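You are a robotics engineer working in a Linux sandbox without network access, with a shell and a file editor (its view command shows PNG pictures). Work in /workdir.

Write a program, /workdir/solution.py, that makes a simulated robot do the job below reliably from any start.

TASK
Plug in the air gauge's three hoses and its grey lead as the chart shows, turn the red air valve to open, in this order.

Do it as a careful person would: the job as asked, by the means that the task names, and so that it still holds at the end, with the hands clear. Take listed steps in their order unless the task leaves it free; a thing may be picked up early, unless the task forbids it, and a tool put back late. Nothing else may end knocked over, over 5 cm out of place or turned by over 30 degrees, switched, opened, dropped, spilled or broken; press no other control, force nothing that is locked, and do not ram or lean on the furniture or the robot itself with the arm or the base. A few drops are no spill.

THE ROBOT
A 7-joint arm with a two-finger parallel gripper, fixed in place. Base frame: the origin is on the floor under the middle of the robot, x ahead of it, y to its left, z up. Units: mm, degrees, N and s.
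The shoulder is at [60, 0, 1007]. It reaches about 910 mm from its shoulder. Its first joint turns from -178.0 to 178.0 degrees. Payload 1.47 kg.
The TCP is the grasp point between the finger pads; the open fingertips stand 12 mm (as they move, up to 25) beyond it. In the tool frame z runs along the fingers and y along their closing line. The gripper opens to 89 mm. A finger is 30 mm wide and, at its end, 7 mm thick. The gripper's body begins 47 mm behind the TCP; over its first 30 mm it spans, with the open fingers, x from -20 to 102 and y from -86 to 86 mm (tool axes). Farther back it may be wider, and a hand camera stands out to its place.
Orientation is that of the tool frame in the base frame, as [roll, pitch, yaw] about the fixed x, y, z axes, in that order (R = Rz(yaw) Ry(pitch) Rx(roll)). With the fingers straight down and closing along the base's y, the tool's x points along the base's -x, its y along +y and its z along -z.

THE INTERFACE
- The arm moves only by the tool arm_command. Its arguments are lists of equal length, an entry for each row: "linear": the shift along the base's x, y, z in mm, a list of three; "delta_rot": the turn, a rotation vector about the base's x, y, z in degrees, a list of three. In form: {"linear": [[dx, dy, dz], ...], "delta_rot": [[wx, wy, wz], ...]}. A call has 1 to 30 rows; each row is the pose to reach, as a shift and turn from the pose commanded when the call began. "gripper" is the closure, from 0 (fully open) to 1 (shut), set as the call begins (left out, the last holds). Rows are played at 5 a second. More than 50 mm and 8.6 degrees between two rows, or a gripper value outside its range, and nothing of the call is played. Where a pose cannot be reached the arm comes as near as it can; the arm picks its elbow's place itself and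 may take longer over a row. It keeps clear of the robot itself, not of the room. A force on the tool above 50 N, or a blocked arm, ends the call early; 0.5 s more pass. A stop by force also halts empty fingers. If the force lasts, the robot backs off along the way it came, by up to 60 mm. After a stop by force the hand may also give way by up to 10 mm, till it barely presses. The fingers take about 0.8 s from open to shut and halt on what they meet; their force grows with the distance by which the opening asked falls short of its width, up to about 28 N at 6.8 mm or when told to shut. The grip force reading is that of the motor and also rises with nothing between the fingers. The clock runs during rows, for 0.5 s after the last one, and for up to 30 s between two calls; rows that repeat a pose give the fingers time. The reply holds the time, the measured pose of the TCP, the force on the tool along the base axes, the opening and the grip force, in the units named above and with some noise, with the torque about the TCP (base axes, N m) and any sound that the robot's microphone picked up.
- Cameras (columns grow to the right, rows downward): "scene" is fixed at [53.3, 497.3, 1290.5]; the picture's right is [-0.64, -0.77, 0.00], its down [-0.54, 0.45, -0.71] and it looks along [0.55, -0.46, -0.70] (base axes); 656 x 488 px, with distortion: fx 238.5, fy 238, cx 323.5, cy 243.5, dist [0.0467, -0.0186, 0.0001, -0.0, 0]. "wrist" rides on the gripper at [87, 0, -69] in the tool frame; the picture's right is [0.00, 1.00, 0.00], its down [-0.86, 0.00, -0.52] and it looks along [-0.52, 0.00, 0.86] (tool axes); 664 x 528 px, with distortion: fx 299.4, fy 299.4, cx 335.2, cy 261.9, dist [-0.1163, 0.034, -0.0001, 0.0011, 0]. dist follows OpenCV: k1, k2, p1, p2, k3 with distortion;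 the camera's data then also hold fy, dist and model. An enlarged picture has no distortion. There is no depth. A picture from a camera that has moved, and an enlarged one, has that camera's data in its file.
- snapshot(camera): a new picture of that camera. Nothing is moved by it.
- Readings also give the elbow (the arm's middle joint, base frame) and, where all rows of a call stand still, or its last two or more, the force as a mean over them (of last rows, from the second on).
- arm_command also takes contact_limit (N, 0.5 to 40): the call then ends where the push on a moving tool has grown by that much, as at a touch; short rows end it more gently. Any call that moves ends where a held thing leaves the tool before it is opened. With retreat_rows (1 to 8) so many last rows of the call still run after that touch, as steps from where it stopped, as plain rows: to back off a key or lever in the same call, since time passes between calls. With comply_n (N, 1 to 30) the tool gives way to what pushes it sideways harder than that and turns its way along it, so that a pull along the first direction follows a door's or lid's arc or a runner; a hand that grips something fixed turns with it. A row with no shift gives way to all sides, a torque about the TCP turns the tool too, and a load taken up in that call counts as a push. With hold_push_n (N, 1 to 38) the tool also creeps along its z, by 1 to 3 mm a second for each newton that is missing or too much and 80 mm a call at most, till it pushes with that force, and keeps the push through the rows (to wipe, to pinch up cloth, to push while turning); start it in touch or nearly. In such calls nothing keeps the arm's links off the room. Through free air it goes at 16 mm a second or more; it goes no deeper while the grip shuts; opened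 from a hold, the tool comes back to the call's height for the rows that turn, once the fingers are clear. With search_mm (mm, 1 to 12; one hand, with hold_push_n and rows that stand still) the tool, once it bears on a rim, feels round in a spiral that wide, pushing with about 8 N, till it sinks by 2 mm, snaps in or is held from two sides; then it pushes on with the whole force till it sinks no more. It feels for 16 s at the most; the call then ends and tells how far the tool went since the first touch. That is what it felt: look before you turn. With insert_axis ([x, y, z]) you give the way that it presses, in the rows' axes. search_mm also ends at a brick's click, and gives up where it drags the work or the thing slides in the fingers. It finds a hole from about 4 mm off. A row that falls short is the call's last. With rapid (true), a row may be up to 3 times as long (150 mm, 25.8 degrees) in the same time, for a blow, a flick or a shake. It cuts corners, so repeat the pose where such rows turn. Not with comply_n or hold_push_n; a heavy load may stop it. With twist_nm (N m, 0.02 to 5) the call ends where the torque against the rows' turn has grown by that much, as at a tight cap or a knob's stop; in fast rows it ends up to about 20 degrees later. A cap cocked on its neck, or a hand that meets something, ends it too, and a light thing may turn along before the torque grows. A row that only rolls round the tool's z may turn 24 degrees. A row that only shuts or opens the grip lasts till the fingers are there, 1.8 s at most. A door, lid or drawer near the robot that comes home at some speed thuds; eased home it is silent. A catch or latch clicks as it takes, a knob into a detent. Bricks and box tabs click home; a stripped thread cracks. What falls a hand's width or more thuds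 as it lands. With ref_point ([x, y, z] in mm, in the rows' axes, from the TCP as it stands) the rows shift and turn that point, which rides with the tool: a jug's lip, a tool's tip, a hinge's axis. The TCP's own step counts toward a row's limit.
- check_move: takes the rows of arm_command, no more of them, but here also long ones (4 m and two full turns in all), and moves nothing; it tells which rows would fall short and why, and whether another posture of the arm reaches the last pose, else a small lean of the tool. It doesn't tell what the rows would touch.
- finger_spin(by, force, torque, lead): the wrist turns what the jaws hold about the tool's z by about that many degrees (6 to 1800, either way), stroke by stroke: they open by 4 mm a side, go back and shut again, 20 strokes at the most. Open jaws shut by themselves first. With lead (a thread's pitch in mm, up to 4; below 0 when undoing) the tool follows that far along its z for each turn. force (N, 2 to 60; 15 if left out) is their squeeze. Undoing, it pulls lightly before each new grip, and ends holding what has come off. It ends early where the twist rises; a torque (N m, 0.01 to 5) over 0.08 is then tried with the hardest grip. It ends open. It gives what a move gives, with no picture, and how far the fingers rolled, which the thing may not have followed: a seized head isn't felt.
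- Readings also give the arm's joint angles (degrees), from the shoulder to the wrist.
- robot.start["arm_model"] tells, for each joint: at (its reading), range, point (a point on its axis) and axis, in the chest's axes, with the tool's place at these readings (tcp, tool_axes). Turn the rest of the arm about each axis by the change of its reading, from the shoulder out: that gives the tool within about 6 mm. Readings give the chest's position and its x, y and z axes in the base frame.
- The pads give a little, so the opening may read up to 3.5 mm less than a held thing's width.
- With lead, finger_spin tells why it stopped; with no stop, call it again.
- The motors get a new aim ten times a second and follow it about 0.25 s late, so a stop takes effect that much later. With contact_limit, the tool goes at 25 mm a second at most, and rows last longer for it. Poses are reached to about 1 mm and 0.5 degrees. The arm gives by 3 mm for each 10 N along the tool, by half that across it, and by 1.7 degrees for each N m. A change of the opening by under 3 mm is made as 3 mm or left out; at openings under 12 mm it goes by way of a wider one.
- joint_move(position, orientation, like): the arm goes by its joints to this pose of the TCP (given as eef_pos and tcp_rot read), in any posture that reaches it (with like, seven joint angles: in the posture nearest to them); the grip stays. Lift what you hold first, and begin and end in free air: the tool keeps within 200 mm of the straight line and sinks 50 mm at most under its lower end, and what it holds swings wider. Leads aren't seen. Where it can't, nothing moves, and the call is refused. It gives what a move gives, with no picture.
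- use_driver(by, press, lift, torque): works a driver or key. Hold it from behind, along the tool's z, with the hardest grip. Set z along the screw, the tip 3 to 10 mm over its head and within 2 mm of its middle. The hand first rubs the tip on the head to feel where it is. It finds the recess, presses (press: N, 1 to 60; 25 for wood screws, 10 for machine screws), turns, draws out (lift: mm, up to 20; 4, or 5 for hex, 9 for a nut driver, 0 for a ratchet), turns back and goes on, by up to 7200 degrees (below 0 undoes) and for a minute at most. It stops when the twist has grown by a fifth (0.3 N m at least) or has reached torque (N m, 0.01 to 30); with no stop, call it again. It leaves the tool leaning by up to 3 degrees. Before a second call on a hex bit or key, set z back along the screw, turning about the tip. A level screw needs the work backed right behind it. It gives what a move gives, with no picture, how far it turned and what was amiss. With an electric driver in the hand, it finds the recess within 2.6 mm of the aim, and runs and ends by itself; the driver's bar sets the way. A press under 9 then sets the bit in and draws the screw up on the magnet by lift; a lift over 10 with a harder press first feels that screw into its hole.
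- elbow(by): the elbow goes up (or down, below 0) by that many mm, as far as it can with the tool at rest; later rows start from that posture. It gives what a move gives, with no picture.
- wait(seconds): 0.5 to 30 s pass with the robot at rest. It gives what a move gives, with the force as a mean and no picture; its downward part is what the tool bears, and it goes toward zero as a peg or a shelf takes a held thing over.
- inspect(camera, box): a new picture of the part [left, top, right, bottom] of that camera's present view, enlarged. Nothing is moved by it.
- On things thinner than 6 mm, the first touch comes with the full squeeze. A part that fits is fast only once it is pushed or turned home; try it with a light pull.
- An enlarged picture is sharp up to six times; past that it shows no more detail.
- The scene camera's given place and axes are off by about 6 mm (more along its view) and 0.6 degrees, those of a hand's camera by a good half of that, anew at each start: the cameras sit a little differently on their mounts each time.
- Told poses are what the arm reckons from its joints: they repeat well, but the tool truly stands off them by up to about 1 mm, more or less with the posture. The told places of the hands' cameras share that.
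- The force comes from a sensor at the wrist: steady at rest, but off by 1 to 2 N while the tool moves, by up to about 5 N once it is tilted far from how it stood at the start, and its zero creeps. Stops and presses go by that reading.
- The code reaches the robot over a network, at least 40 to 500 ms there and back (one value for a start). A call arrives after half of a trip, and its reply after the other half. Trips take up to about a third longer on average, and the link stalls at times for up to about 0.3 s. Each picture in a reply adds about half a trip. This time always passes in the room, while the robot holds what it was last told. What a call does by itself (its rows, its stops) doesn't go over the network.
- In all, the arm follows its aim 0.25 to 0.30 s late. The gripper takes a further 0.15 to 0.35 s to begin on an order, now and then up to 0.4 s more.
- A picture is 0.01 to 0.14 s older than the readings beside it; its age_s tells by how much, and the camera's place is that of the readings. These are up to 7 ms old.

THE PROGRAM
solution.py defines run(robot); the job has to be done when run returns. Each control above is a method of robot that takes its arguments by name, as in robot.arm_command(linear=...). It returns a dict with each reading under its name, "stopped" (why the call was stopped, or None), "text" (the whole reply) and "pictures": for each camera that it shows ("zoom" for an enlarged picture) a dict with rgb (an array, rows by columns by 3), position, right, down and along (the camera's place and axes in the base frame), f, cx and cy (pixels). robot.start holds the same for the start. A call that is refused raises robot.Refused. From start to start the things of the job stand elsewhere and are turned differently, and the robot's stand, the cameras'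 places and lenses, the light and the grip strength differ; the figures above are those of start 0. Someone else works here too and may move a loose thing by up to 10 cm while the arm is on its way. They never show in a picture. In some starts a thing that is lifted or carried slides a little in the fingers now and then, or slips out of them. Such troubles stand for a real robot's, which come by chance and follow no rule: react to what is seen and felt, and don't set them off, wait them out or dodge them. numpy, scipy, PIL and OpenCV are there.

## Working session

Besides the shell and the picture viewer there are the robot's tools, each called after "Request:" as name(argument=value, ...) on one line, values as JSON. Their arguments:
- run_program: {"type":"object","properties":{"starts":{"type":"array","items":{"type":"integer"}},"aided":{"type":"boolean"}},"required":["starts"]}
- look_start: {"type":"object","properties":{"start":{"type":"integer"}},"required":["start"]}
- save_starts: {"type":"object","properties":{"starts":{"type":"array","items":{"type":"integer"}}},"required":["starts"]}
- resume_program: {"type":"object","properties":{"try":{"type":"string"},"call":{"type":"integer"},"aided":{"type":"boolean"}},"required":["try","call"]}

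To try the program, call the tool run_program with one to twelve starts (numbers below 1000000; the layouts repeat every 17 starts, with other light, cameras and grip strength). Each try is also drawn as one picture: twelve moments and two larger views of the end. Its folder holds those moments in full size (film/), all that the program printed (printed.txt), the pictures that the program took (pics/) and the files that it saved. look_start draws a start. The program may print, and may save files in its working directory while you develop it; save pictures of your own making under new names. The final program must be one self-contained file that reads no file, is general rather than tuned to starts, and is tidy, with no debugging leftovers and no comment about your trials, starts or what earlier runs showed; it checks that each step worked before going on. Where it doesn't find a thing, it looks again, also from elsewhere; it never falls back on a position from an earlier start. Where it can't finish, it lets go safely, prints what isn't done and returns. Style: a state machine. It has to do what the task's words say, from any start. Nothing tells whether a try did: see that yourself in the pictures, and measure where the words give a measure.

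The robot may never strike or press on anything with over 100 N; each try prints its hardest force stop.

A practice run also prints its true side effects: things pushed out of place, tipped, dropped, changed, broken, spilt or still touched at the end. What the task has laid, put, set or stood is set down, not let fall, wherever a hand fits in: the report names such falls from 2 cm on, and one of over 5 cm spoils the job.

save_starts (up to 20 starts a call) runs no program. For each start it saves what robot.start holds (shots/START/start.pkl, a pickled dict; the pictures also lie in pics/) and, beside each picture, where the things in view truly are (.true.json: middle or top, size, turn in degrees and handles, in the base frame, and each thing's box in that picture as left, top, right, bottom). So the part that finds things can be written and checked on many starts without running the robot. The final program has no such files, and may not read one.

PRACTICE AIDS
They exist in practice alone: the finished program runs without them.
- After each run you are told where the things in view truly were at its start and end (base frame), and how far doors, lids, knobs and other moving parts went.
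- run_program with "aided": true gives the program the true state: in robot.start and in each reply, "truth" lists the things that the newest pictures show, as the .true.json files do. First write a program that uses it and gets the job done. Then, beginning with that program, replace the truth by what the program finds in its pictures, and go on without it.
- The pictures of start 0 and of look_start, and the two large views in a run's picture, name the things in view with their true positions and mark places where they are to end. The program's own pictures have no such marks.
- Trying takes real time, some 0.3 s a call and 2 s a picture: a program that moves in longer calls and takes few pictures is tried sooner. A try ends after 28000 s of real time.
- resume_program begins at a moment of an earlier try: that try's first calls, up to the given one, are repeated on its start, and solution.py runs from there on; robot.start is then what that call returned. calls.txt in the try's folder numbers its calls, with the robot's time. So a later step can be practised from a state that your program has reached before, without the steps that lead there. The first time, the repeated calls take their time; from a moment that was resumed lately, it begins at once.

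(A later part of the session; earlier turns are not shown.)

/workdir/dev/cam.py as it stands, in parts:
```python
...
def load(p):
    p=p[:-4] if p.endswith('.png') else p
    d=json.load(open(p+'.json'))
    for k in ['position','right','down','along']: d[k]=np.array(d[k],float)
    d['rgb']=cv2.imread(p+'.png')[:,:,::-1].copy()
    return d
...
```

View /tmp/m.png

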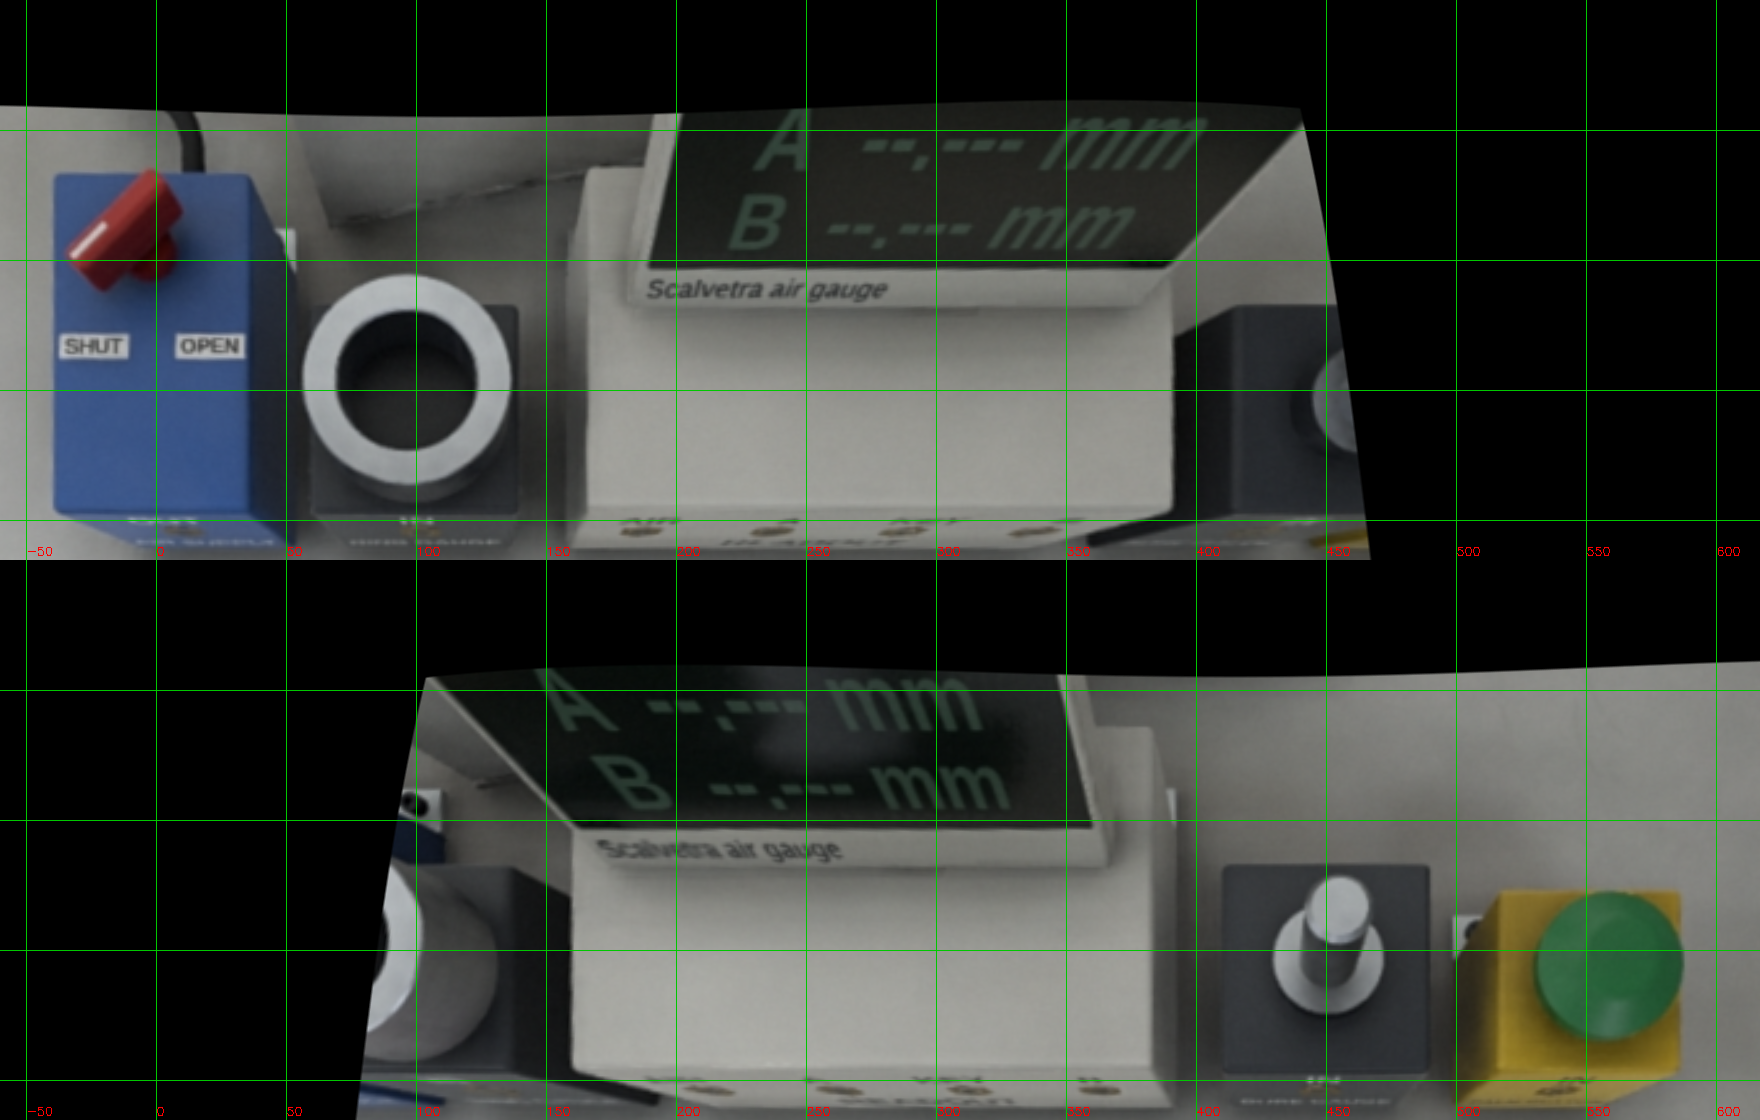

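```bash
cd /workdir; ls; ls dev runs; cat dev/p1_geom.py; cat dev/base0.py; cat dev/cam.py; cat dev/mont.py; cat dev/pr.sh
```

```text
dev
pics
runs
shots
solution.py
start0
dev:
base0.py
cam.py
frames.json
mont.py
p1_geom.py
pr.sh

runs:
002_start1
003_start1
004_start1
005_start1
006_start1
007_start5
008_start5
009_start13
010_start13
"""Connect the air gauge as its chart shows, then open the air valve.

Lengths are in mm and angles in degrees.  The bench frame has its origin on the
bench top under the supply's socket, x to the right along the row of devices,
y from their fronts backwards and z up.
"""
import itertools
import math

import cv2
import numpy as np
from scipy import ndimage
from scipy.optimize import least_squares, minimize
from scipy.spatial.transform import Rotation

UP = np.array([0.0, 0.0, 1.0])


# ---------------------------------------------------------------- geometry

def vec(*values):
    return np.array(values, float)


def turn(axis, degrees):
    return Rotation.from_euler(axis, degrees, degrees=True).as_matrix()


def from_rotvec(degrees):
    return Rotation.from_rotvec(degrees, degrees=True).as_matrix()


def to_rotvec(matrix):
    return Rotation.from_matrix(matrix).as_rotvec(degrees=True)


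def heading(degrees):
    return vec(math.cos(math.radians(degrees)), math.sin(math.radians(degrees)), 0)


def bearing(v):
    return math.degrees(math.atan2(v[1], v[0]))


def wrap(degrees):
    return (degrees + 180.0) % 360.0 - 180.0


def attitude(yaw, pitch=0.0, roll=0.0):
    """Tool axes with the camera's side towards yaw.  Pitch points the fingers that
    way; roll, about the level line along yaw, points them to its left."""
    return turn('z', yaw) @ turn('x', roll) @ turn('y', -pitch) @ np.diag([1.0, -1.0, -1.0])


def grid(*axes):
    return np.stack(np.meshgrid(*axes, indexing='ij'), -1).reshape(-1, len(axes)).astype(float)


class Frame:
    """An upright frame placed in the robot's base frame."""

    def __init__(self, origin=(0, 0, 0), yaw=0.0):
        self.origin, self.yaw, self.axes = np.array(origin, float), yaw, turn('z', yaw)

    def to_base(self, p):
        return np.asarray(p, float) @ self.axes.T + self.origin

    def from_base(self, p):
        return (np.asarray(p, float) - self.origin) @ self.axes


class View:
    """A picture with its camera, placed in a frame and corrected for its mount."""

    def __init__(self, picture, frame=None, mount=None):
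        frame = frame or Frame()
        mount = np.zeros(6) if mount is None else mount
        self.picture, self.rgb = picture, picture['rgb']
        axes = np.array([picture['right'], picture['down'], picture['along']], float).T
        self.place = frame.from_base(np.asarray(picture['position']) + axes @ mount[:3])
        self.axes = frame.axes.T @ axes @ from_rotvec(mount[3:])
        self.focal = vec(picture['f'], picture.get('fy', picture['f']))
        self.centre = vec(picture['cx'], picture['cy'])
        self.dist = np.array(picture.get('dist', np.zeros(5)), float)

    def project(self, points):
        """Pixels of points; far outside the picture for those that it cannot show."""
        c = (np.asarray(points, float) - self.place) @ self.axes
        depth = np.maximum(c[..., 2], 1e-3)
        x, y = c[..., 0] / depth, c[..., 1] / depth
        hidden = x * x + y * y > 3.5
        x, y = np.where(hidden, 0, x), np.where(hidden, 0, y)
        k1, k2, p1, p2, k3 = self.dist
        r2 = x * x + y * y
        radial = 1 + r2 * (k1 + r2 * (k2 + r2 * k3))
        pixels = np.stack([x * radial + 2 * p1 * x * y + p2 * (r2 + 2 * x * x),
                           y * radial + p1 * (r2 + 2 * y * y) + 2 * p2 * x * y], -1)
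        return np.where(hidden[..., None], -1e4, pixels * self.focal + self.centre)

    def rays(self, pixels):
        matrix = np.array([[self.focal[0], 0, self.centre[0]],
                           [0, self.focal[1], self.centre[1]], [0, 0, 1]])
        flat = cv2.undistortPointsIter(np.array(pixels, float).reshape(-1, 1, 2), matrix, self.dist,
                                       None, None, (3, 30, 1e-8)).reshape(-1, 2)
        return np.c_[flat, np.ones(len(flat))] @ self.axes.T

    def on_plane(self, pixels, axis, level):
        rays = self.rays(pixels)
        return self.place + rays * ((level - self.place[axis]) / rays[:, axis])[:, None]

    def shows(self, points, border=0):
        u, v = np.moveaxis(self.project(points), -1, 0)
        rows, columns = self.rgb.shape[:2]
        return (u >= border) & (v >= border) & (u <= columns - 1 - border) & (v <= rows - 1 - border)

    def sample(self, image, points):
        """The image's values at a rows x columns array of points; 0 outside."""
        pixels = self.project(points).astype(np.float32)
        return cv2.remap(image, pixels[..., 0], pixels[..., 1], cv2.INTER_LINEAR)

    def outline(self, points):
        """Mask of the convex body with these corners."""
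        mask = np.zeros(self.rgb.shape[:2], np.uint8)
        pixels = self.project(points)
        pixels = pixels[pixels[:, 0] > -9e3]
        if len(pixels) > 2:
            cv2.fillConvexPoly(mask, cv2.convexHull(np.round(pixels * 8).astype(np.int32)), 1, shift=3)
        return mask > 0


def sheet(origin, across, down, columns, rows):
    """A rows x columns array of points on a plane."""
    return (np.asarray(origin, float) + np.arange(columns)[None, :, None] * np.asarray(across, float)
            + np.arange(rows)[:, None, None] * np.asarray(down, float))


def ramp(x, low, high):
    return np.clip((x - low) / (high - low), 0, 1).astype(np.float32)


def blur(image, sigma):
    return cv2.GaussianBlur(np.asarray(image, np.float32), (0, 0), sigma)

import numpy as np, cv2, math, pickle
from scipy.spatial.transform import Rotation as Rot
def rotm(r): return Rot.from_euler('xyz', r, degrees=True).as_matrix()
def tool(yaw, pitch=0, roll=0):
    return (Rot.from_euler('z', yaw, degrees=True)*Rot.from_euler('y', -pitch, degrees=True)*Rot.from_euler('x', roll, degrees=True)).as_matrix()@np.diag([-1.,1,-1])
def short(r):
    return ' | '.join(l for l in r['text'].split('\n') if not l.startswith(('chest','elbow','joints allow')))
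class A:
    def __init__(s, robot): s.r=robot; s.last=robot.start; s.cp=s.p; s.cR=s.R; s.truth=robot.start.get('truth')
    @property
    def p(s): return np.array(s.last['eef_pos'],float)
    @property
    def R(s): return rotm(s.last['tcp_rot'])
    def go(s,p=None,R=None,step=40,hold=0,w=None,**k):
        R=s.cR if R is None else R
        p=s.cp if p is None else np.array(p,float)
        d=p-s.cp; wv=Rot.from_matrix(R@s.cR.T).as_rotvec(degrees=True)
        n=int(max(1,np.ceil(np.linalg.norm(d)/step),np.ceil(np.linalg.norm(wv)/8)))
        n=min(n,30-hold)
        fr=[(i+1)/n for i in range(n)]+[1]*hold
        if w is not None: k['gripper']=float(np.clip(1-w/89,0,1))
        s.last=s.r.arm_command(linear=[(d*f).tolist() for f in fr],delta_rot=[(wv*f).tolist() for f in fr],**k)
        s.cp,s.cR=p,R
        if s.last['stopped'] or 'hold_push_n' in k or 'comply_n' in k: s.cp=s.p
        print('go',np.round(p,1),k,'->',short(s.last))
        return s.last
    def by(s,d,**k): return s.go(s.cp+np.array(d,float),**k)
    def wait(s,t=0.5):
        s.last=s.r.wait(seconds=t); print('wait',short(s.last))
    def snap(s,cam='wrist',box=None):
        r=s.r.snapshot(camera=cam) if box is None else s.r.inspect(camera=cam,box=box)
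        s.truth=r.get('truth'); return r
    def show(s,name):
        for t in s.truth or []:
            if name in t['name']: print('   T',t)
def tf(yaw,pitch=0,roll=0):
    return (Rot.from_euler('z', yaw, degrees=True)*Rot.from_euler('x', roll, degrees=True)*Rot.from_euler('y', -pitch, degrees=True)).as_matrix()@np.diag([1.,-1,-1])
def eul(R): return Rot.from_matrix(R).as_euler('xyz',degrees=True).tolist()
import json,cv2,numpy as np
def load(p):
    p=p[:-4] if p.endswith('.png') else p
    d=json.load(open(p+'.json'))
    for k in ['position','right','down','along']: d[k]=np.array(d[k],float)
    d['rgb']=cv2.imread(p+'.png')[:,:,::-1].copy()
    return d
def K(d): return np.array([[d['f'],0,d['cx']],[0,d.get('fy',d['f']),d['cy']],[0,0,1.]])
def Rm(d): return np.array([d['right'],d['down'],d['along']])
def ray(d,uv):
    uv=np.array(uv,float).reshape(-1,1,2)
    n=cv2.undistortPointsIter(uv,K(d),np.array(d.get('dist',[0]*5),float),None,None,(3,50,1e-9)).reshape(-1,2)
    r=np.c_[n,np.ones(len(n))]@Rm(d); return r/np.linalg.norm(r,axis=1)[:,None]
def proj(d,P):
    c=(np.array(P,float).reshape(-1,3)-d['position'])@Rm(d).T
    return cv2.projectPoints(c,np.zeros(3),np.zeros(3),K(d),np.array(d.get('dist',[0]*5),float))[0].reshape(-1,2)
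def onplane(d,uv,ax,v):
    r=ray(d,uv); t=(v-d['position'][ax])/r[:,ax]; return d['position']+r*t[:,None]
def tri(obs):
    A=np.zeros((3,3));b=np.zeros(3)
    for d,uv in obs:
        r=ray(d,uv)[0];M=np.eye(3)-np.outer(r,r);A+=M;b+=M@d['position']
    P=np.linalg.solve(A,b); return P,[np.round(proj(d,P)[0]-uv,1).tolist() for d,uv in obs]
def rect(d,o,u,v,w,h,res):
    gu,gv=np.meshgrid(np.arange(w)*res,np.arange(h)*res)
    P=np.array(o)+gu[...,None]*np.array(u)+gv[...,None]*np.array(v)
    m=proj(d,P.reshape(-1,3)).reshape(h,w,2).astype(np.float32)
    return cv2.remap(d['rgb'],m[...,0],m[...,1],cv2.INTER_CUBIC)
import sys,cv2,numpy as np
def mont(fs,out,cols=3,w=660,h=525,label=True):
    ims=[]
    for f in fs:
        im=cv2.imread(f) if isinstance(f,str) else f
        s=min(w/im.shape[1],h/im.shape[0]); im=cv2.resize(im,None,fx=s,fy=s,interpolation=cv2.INTER_AREA if s<1 else cv2.INTER_CUBIC)
        c=np.zeros((h,w,3),np.uint8); c[:min(h,im.shape[0]),:min(w,im.shape[1])]=im[:h,:w]
        if label and isinstance(f,str): cv2.putText(c,f.split('/')[-1][:-4],(4,14),0,0.5,(255,0,255),1)
        ims.append(c)
    while len(ims)%cols: ims.append(ims[0]*0)
    cv2.imwrite(out,np.vstack([np.hstack(ims[i:i+cols]) for i in range(0,len(ims),cols)]))
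if __name__=='__main__':
    cols=int(sys.argv[1]); w=int(sys.argv[2]); mont(sys.argv[3:],'/tmp/m.png',cols,w,int(w*0.795))
d=$(ls -d /workdir/runs/* | tail -1); echo $d; date
sed 's/wrist_force[^|]*|//; s/grasp_force[^|]*|//; s/torque[^|]*|//; s/tcp_rot[^|]*|//' $d/printed.txt | cut -c1-${1:-330}; ls $d/pics/*.png | xargs -n1 basename | tr '\n' ' '
```

```bash
cd /workdir; cat dev/frames.json | head -c 1500; echo; ls shots/1 shots/1/pics; python3 -c "
import json
d=json.load(open('shots/1/pics/000_scene.true.json'))
print(json.dumps(d)[:5000])
"
```

```text
{"0": [45, [381.84, 417.19]], "1": [0, [515.0, 25.0]], "2": [0, [515.0, 25.0]], "3": [45, [381.84, 417.19]], "4": [90, [25.0, 515.0]], "5": [45, [417.19, 452.55]], "6": [90, [25.0, 565.0]], "7": [45, [381.84, 417.19]], "8": [90, [75.0, 515.0]], "9": [90, [25.0, 565.0]], "10": [90, [25.0, 515.0]], "11": [0, [515.0, 25.0]], "12": [90, [75.0, 515.0]], "13": [90, [25.0, 565.0]], "14": [90, [75.0, 515.0]], "15": [90, [75.0, 515.0]], "16": [0, [515.0, 25.0]]}
shots/1:
pics
start.pkl

shots/1/pics:
000_scene.json
000_scene.png
000_scene.true.json
000_wrist.json
000_wrist.png
000_wrist.true.json
{"time_s": 0.0, "things": [{"name": "blue hose", "centre": [370.0, -171.0, 743.0], "corners": [[360.0, 39.0, 747.0], [380.0, -381.0, 747.0], [380.0, -381.0, 747.0], [360.0, 39.0, 747.0]], "top_z": 747.0, "box": [355, 188, 383, 292]}, {"name": "blue hose plug", "centre": [359.0, 63.0, 747.0], "size": [17.0, 14.0, 52.0], "yaw": 3.0, "tilt": 90, "foot_top_z": [740.0, 754.0], "box": [380, 179, 387, 188]}, {"name": "blue hose plug", "centre": [381.0, -405.0, 747.0], "size": [17.0, 14.0, 52.0], "yaw": 3.0, "tilt": 90, "foot_top_z": [740.0, 754.0], "box": [349, 292, 359, 313]}, {"name": "red hose", "centre": [424.0, -129.0, 743.0], "corners":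 [[400.0, 80.0, 747.0], [446.0, -338.0, 747.0], [446.0, -338.0, 747.0], [400.0, 80.0, 747.0]], "top_z": 747.0, "box": [385, 183, 396, 286]}, {"name": "red hose plug", "centre": [397.0, 103.0, 747.0], "size": [17.0, 14.0, 52.0], "yaw": 6.0, "tilt": 90, "foot_top_z": [740.0, 754.0], "box": [394, 174, 399, 184]}, {"name": "red hose plug", "centre": [449.0, -362.0, 747.0], "size": [17.0, 14.0, 52.0], "yaw": 6.0, "tilt": 90, "foot_top_z": [740.0, 754.0], "box": [381, 286, 389, 307]}, {"name": "yellow hose", "centre": [319.0, -400.0, 743.0], "corners": [[310.0, -190.0, 747.0], [328.0, -610.0, 747.0], [328.0, -610.0, 747.0], [310.0, -190.0, 747.0]], "top_z": 747.0, "box": [299, 231, 351, 387]}, {"name": "yellow hose plug", "centre": [309.0, -166.0, 747.0], "size": [17.0, 14.0, 52.0], "yaw": 2.0, "tilt": 90, "foot_top_z": [740.0, 754.0], "box": [348, 219, 355, 232]}, {"name": "yellow hose plug", "centre": [329.0, -634.0, 747.0], "size": [17.0, 14.0, 52.0], "yaw": 2.0, "tilt": 90, "foot_top_z": [740.0, 754.0], "box": [287, 386, 301, 419]}, {"name": "grey lead", "centre": [443.0, -470.0, 745.0], "corners": [[455.0, -262.0, 750.0], [445.0, -680.0, 747.0], [445.0, -680.0, 747.0], [455.0, -262.0, 750.0]], "top_z": 750.0, "box": [344, 264, 397, 462]}, {"name": "grey lead plug", "centre": [460.0, -239.0, 748.0], "size": [17.0, 14.0, 52.0], "yaw": -12.0, "tilt": 85, "foot_top_z": [739.0, 757.0], "box": [394, 251, 402, 265]}, {"name": "grey lead plug", "centre": [445.0, -704.0, 747.0], "size": [17.0, 14.0, 52.0], "yaw": 1.0, "tilt": 90, "foot_top_z": [740.0, 754.0], "box": [335, 460, 350, 505]}, {"name": "red air valve", "centre": [612.0, 26.0, 825.0], "handles": [[613.0, 25.0, 829.0]], "moves": "turns", "axis": [0.0, 0.0, 1.0], "pivot": [613.0, 25.0, 813.0], "now": 0.0, "shut_open": [0.0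, 90.0], "box": [465, 181, 481, 194]}]}
```

View /workdir/start0/pics/000_scene.png

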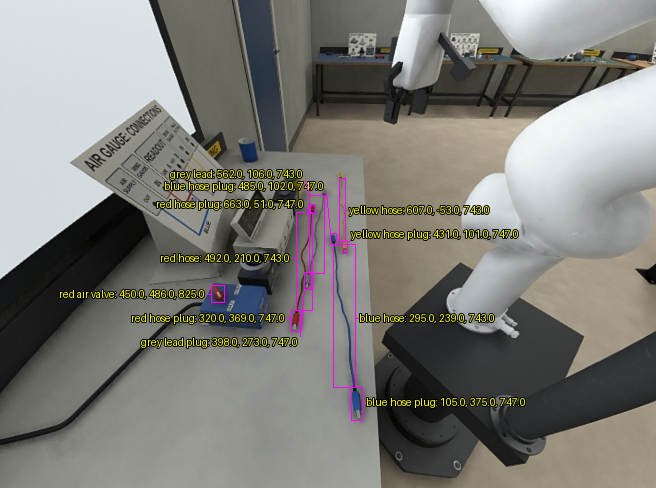

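```bash
cd /workdir; python3 dev/mont.py 4 480 shots/{1,4,6,7,9,13}/pics/000_{scene,wrist}.png
```

```text
(no output)
```

View /tmp/m.png

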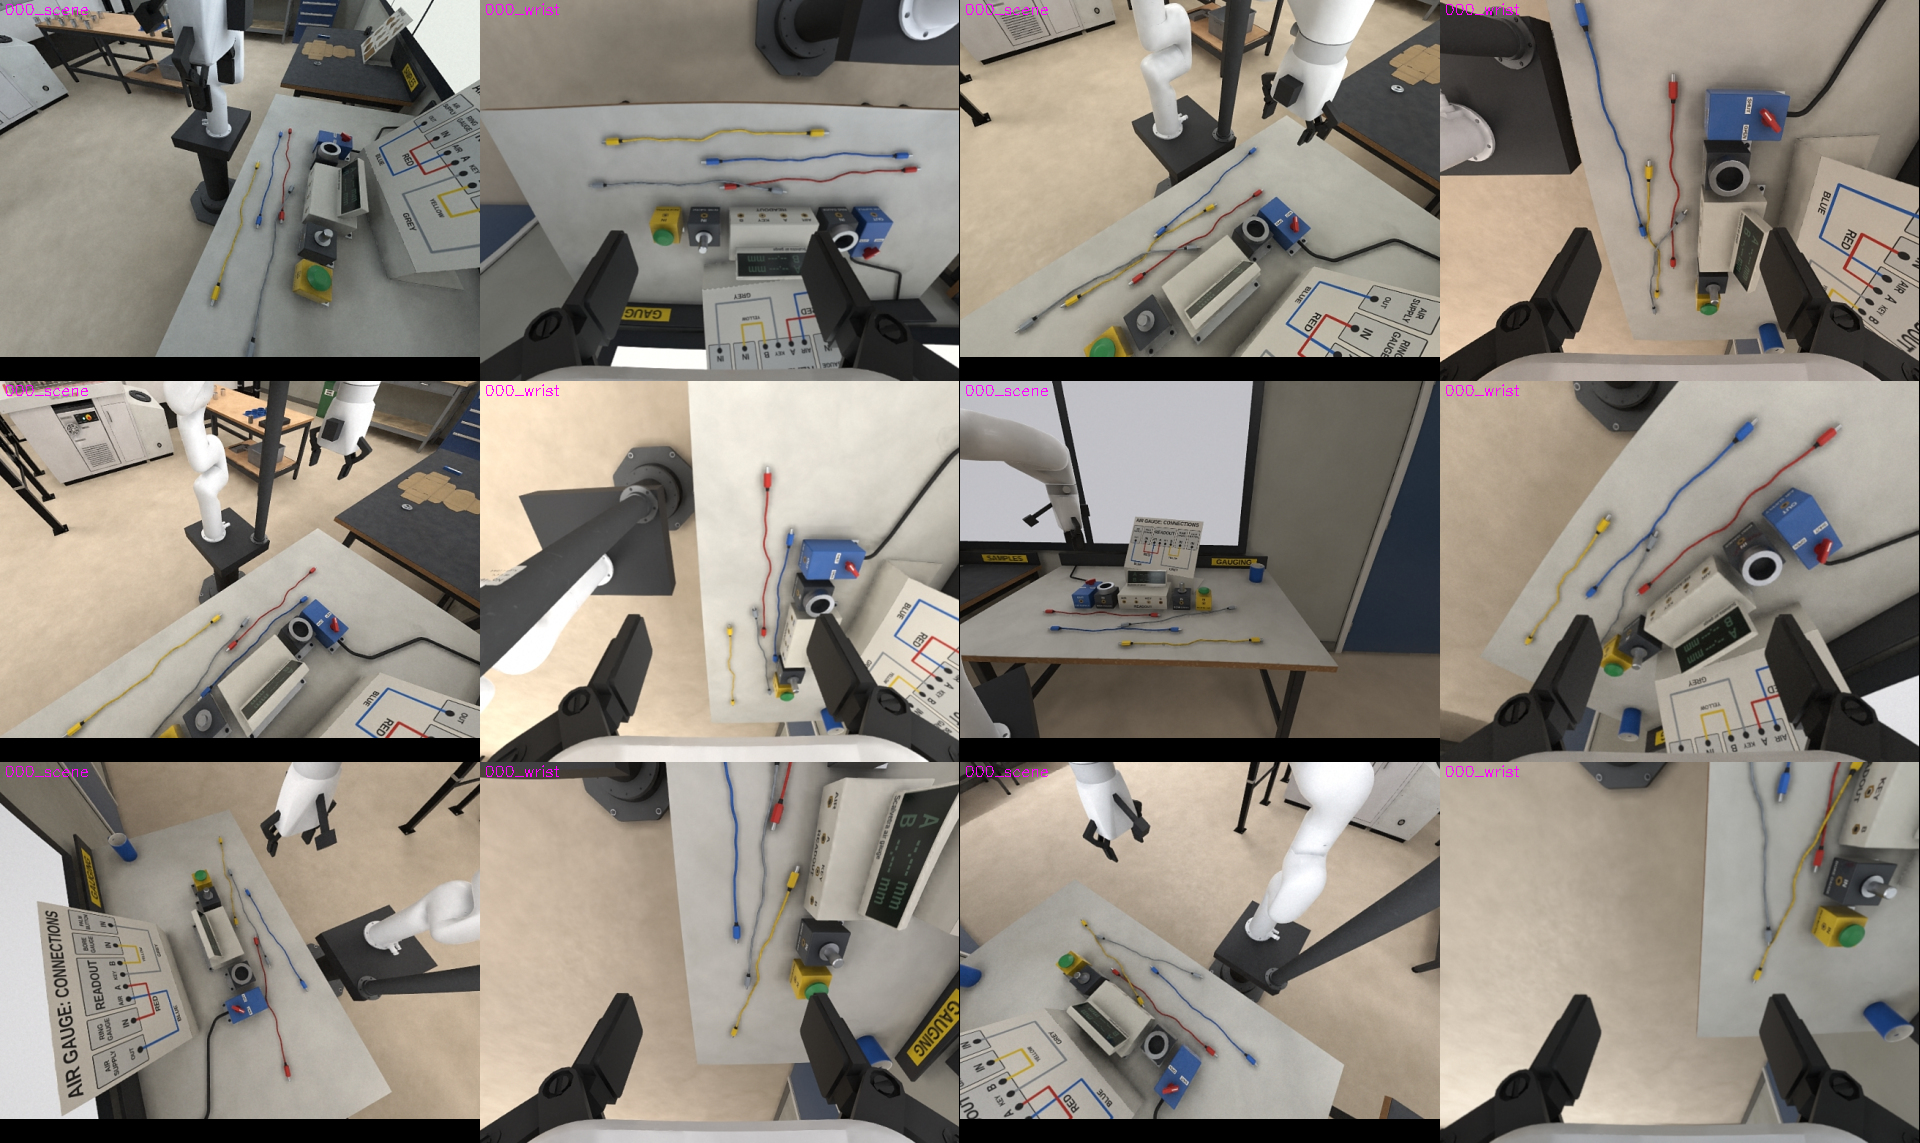

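```bash
cd /workdir; ls runs/006_start1/pics/*.png | xargs -n1 basename | tr '\n' ' '; python3 - <<'E'
import pickle,numpy as np
for i in range(17):
    s=pickle.load(open(f'shots/{i}/start.pkl','rb'))
    print(i,s['chest position'],s['eef_pos'],s['tcp_rot'],np.round(s['pictures']['scene']['position']),s['pictures']['wrist']['rgb'].shape,round(s['pictures']['wrist']['f']))
print(s.keys()); print(s['arm_model'])
print({k:v for k,v in s['pictures']['wrist'].items() if k!='rgb'})
E
python3 dev/mont.py 3 560 $(ls runs/006_start1/pics/0{10,11,12,30,38,39,45,56,58}*.png)
```

```text
000_scene.png 000_wrist.png 004_zoom.png 006_zoom.png 010_wrist.png 012_wrist.png 015_wrist.png 017_wrist.png 019_wrist.png 022_wrist.png 024_wrist.png 027_wrist.png 030_wrist.png 031_zoom.png 038_wrist.png 039_zoom.png 042_wrist.png 044_wrist.png 045_zoom.png 049_wrist.png 050_zoom.png 053_wrist.png 056_wrist.png 058_wrist.png 0 [0.0, 0.0, 1007.1] [381.1, 0.2, 1134.8] [180.0, 0.1, -180.0] [  53.  497. 1290.] (528, 664, 3) 299
1 [-0.0, -0.2, 1007.2] [258.0, -379.9, 1148.8] [179.9, 0.0, -180.0] [ 399. -647. 1290.] (528, 664, 3) 299
2 [0.0, -0.1, 1006.9] [380.6, 70.7, 1142.1] [180.0, 0.0, 180.0] [  52. -646. 1450.] (528, 664, 3) 299
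3 [-0.2, 0.1, 1007.1] [237.2, 397.2, 1178.0] [180.0, 0.0, 179.9] [ 222. -495. 1292.] (528, 664, 3) 299
4 [-0.1, 0.0, 1006.9] [28.2, 469.4, 1100.8] [-179.9, 0.0, 179.9] [ 398.  647. 1450.] (528, 664, 3) 299
5 [-0.2, 0.0, 1007.0] [314.6, 339.4, 1146.0] [-180.0, 0.0, -180.0] [  52.  646. 1291.] (528, 664, 3) 299
6 [0.2, -0.0, 1007.0] [-132.7, 368.5, 1169.1] [180.0, 0.0, 180.0] [ 398.  647. 1450.] (528, 664, 3) 299
7 [-0.1, -0.2, 1007.0] [373.5, 234.3, 1094.1] [-180.0, -0.1, -180.0] [ 224. -496. 1292.] (528, 664, 3) 299
8 [0.1, 0.1, 1007.1] [450.0, 206.0, 1164.7] [-179.9, 0.0, 180.0] [  51.  497. 1450.] (528, 664, 3) 299
9 [-0.1, -0.2, 1006.9] [342.9, 390.8, 1109.3] [-180.0, 0.0, 180.0] [  52.  649. 1449.] (528, 664, 3) 299
10 [-0.2, -0.1, 1007.0] [364.1, 144.0, 1133.8] [180.0, 0.0, 179.9] [  52.  648. 1450.] (528, 664, 3) 299
11 [0.1, 0.1, 1007.0] [306.8, 91.9, 1158.1] [-180.0, 0.0, -180.0] [  54.  647. 1451.] (528, 664, 3) 299
12 [-0.0, 0.1, 1006.8] [77.9, 352.7, 1142.4] [-180.0, 0.0, -180.0] [ 402. -496. 1451.] (528, 664, 3) 299
13 [-0.1, -0.1, 1007.3] [471.6, 250.5, 1128.6] [-180.0, 0.0, 179.9] [  52.  498. 1449.] (528, 664, 3) 299
14 [0.1, -0.1, 1007.1] [170.1, 328.6, 1166.7] [-180.0, 0.0, 180.0] [ 220.  500. 1449.] (528, 664, 3) 299
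15 [-0.1, 0.1, 1007.0] [128.6, 417.9, 1167.2] [-180.0, 0.0, -180.0] [ 401. -496. 1451.] (528, 664, 3) 299
16 [0.2, 0.0, 1006.9] [456.4, -73.2, 1111.4] [180.0, 0.0, -179.9] [ 219.  495. 1291.] (528, 664, 3) 299
dict_keys(['stopped', 'text', 't', 'eef_pos', 'tcp_rot', 'wrist_force', 'torque', 'width', 'grasp_force', 'joint angles', 'elbow', 'chest position', 'chest axes', 'pictures', 'arm_model'])
{'at': [-99.09, -43.18, 57.59, 105.1, 35.81, 99.48, 136.56], 'range': [[-175.0, 175.0], [-116.0, 118.0], [-175.0, 175.0], [-3.0, 181.0], [-175.0, 175.0], [-95.0, 178.0], [-175.0, 175.0]], 'point': [[60.0, 0.0, 0.0], [60.0, 0.0, 0.0], [91.7, 198.0, 213.7], [132.2, 170.7, 232.9], [401.5, -21.2, 351.1], [401.5, -21.2, 351.1], [456.6, -73.4, 254.1]], 'axis': [[0.0, 0.0, 1.0], [0.9874, -0.158, 0.0], [0.1081, 0.6757, 0.7292], [0.6265, 0.5232, -0.5777], [0.717, -0.6774, 0.1642], [0.6868, 0.7268, -0.0006], [-0.0008, -0.0001, -1.0]], 'slides': [False, False, False, False, False, False, False], 'tcp': [456.5, -73.4, 104.3], 'tool_axes': [[-1.0, -0.0011, 0.0008], [-0.0011, 1.0, -0.0001], [-0.0008, -0.0001, -1.0]]}
{'position': array([ 369.2,  -74.3, 1180.1]), 'right': array([-1.8e-03,  1.0e+00, -7.0e-04]), 'down': array([0.8556, 0.0019, 0.5175]), 'along': array([ 5.175e-01,  4.000e-04, -8.556e-01]), 'f': 299.4, 'cx': 335.2, 'cy': 261.9, 'fy': 299.4, 'dist': array([-1.163e-01,  3.400e-02, -1.000e-04,  1.100e-03,  0.000e+00]), 'model': 'radial', 'age_s': 0.041}ls: cannot access 'runs/006_start1/pics/011*.png': No such file or directory
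```

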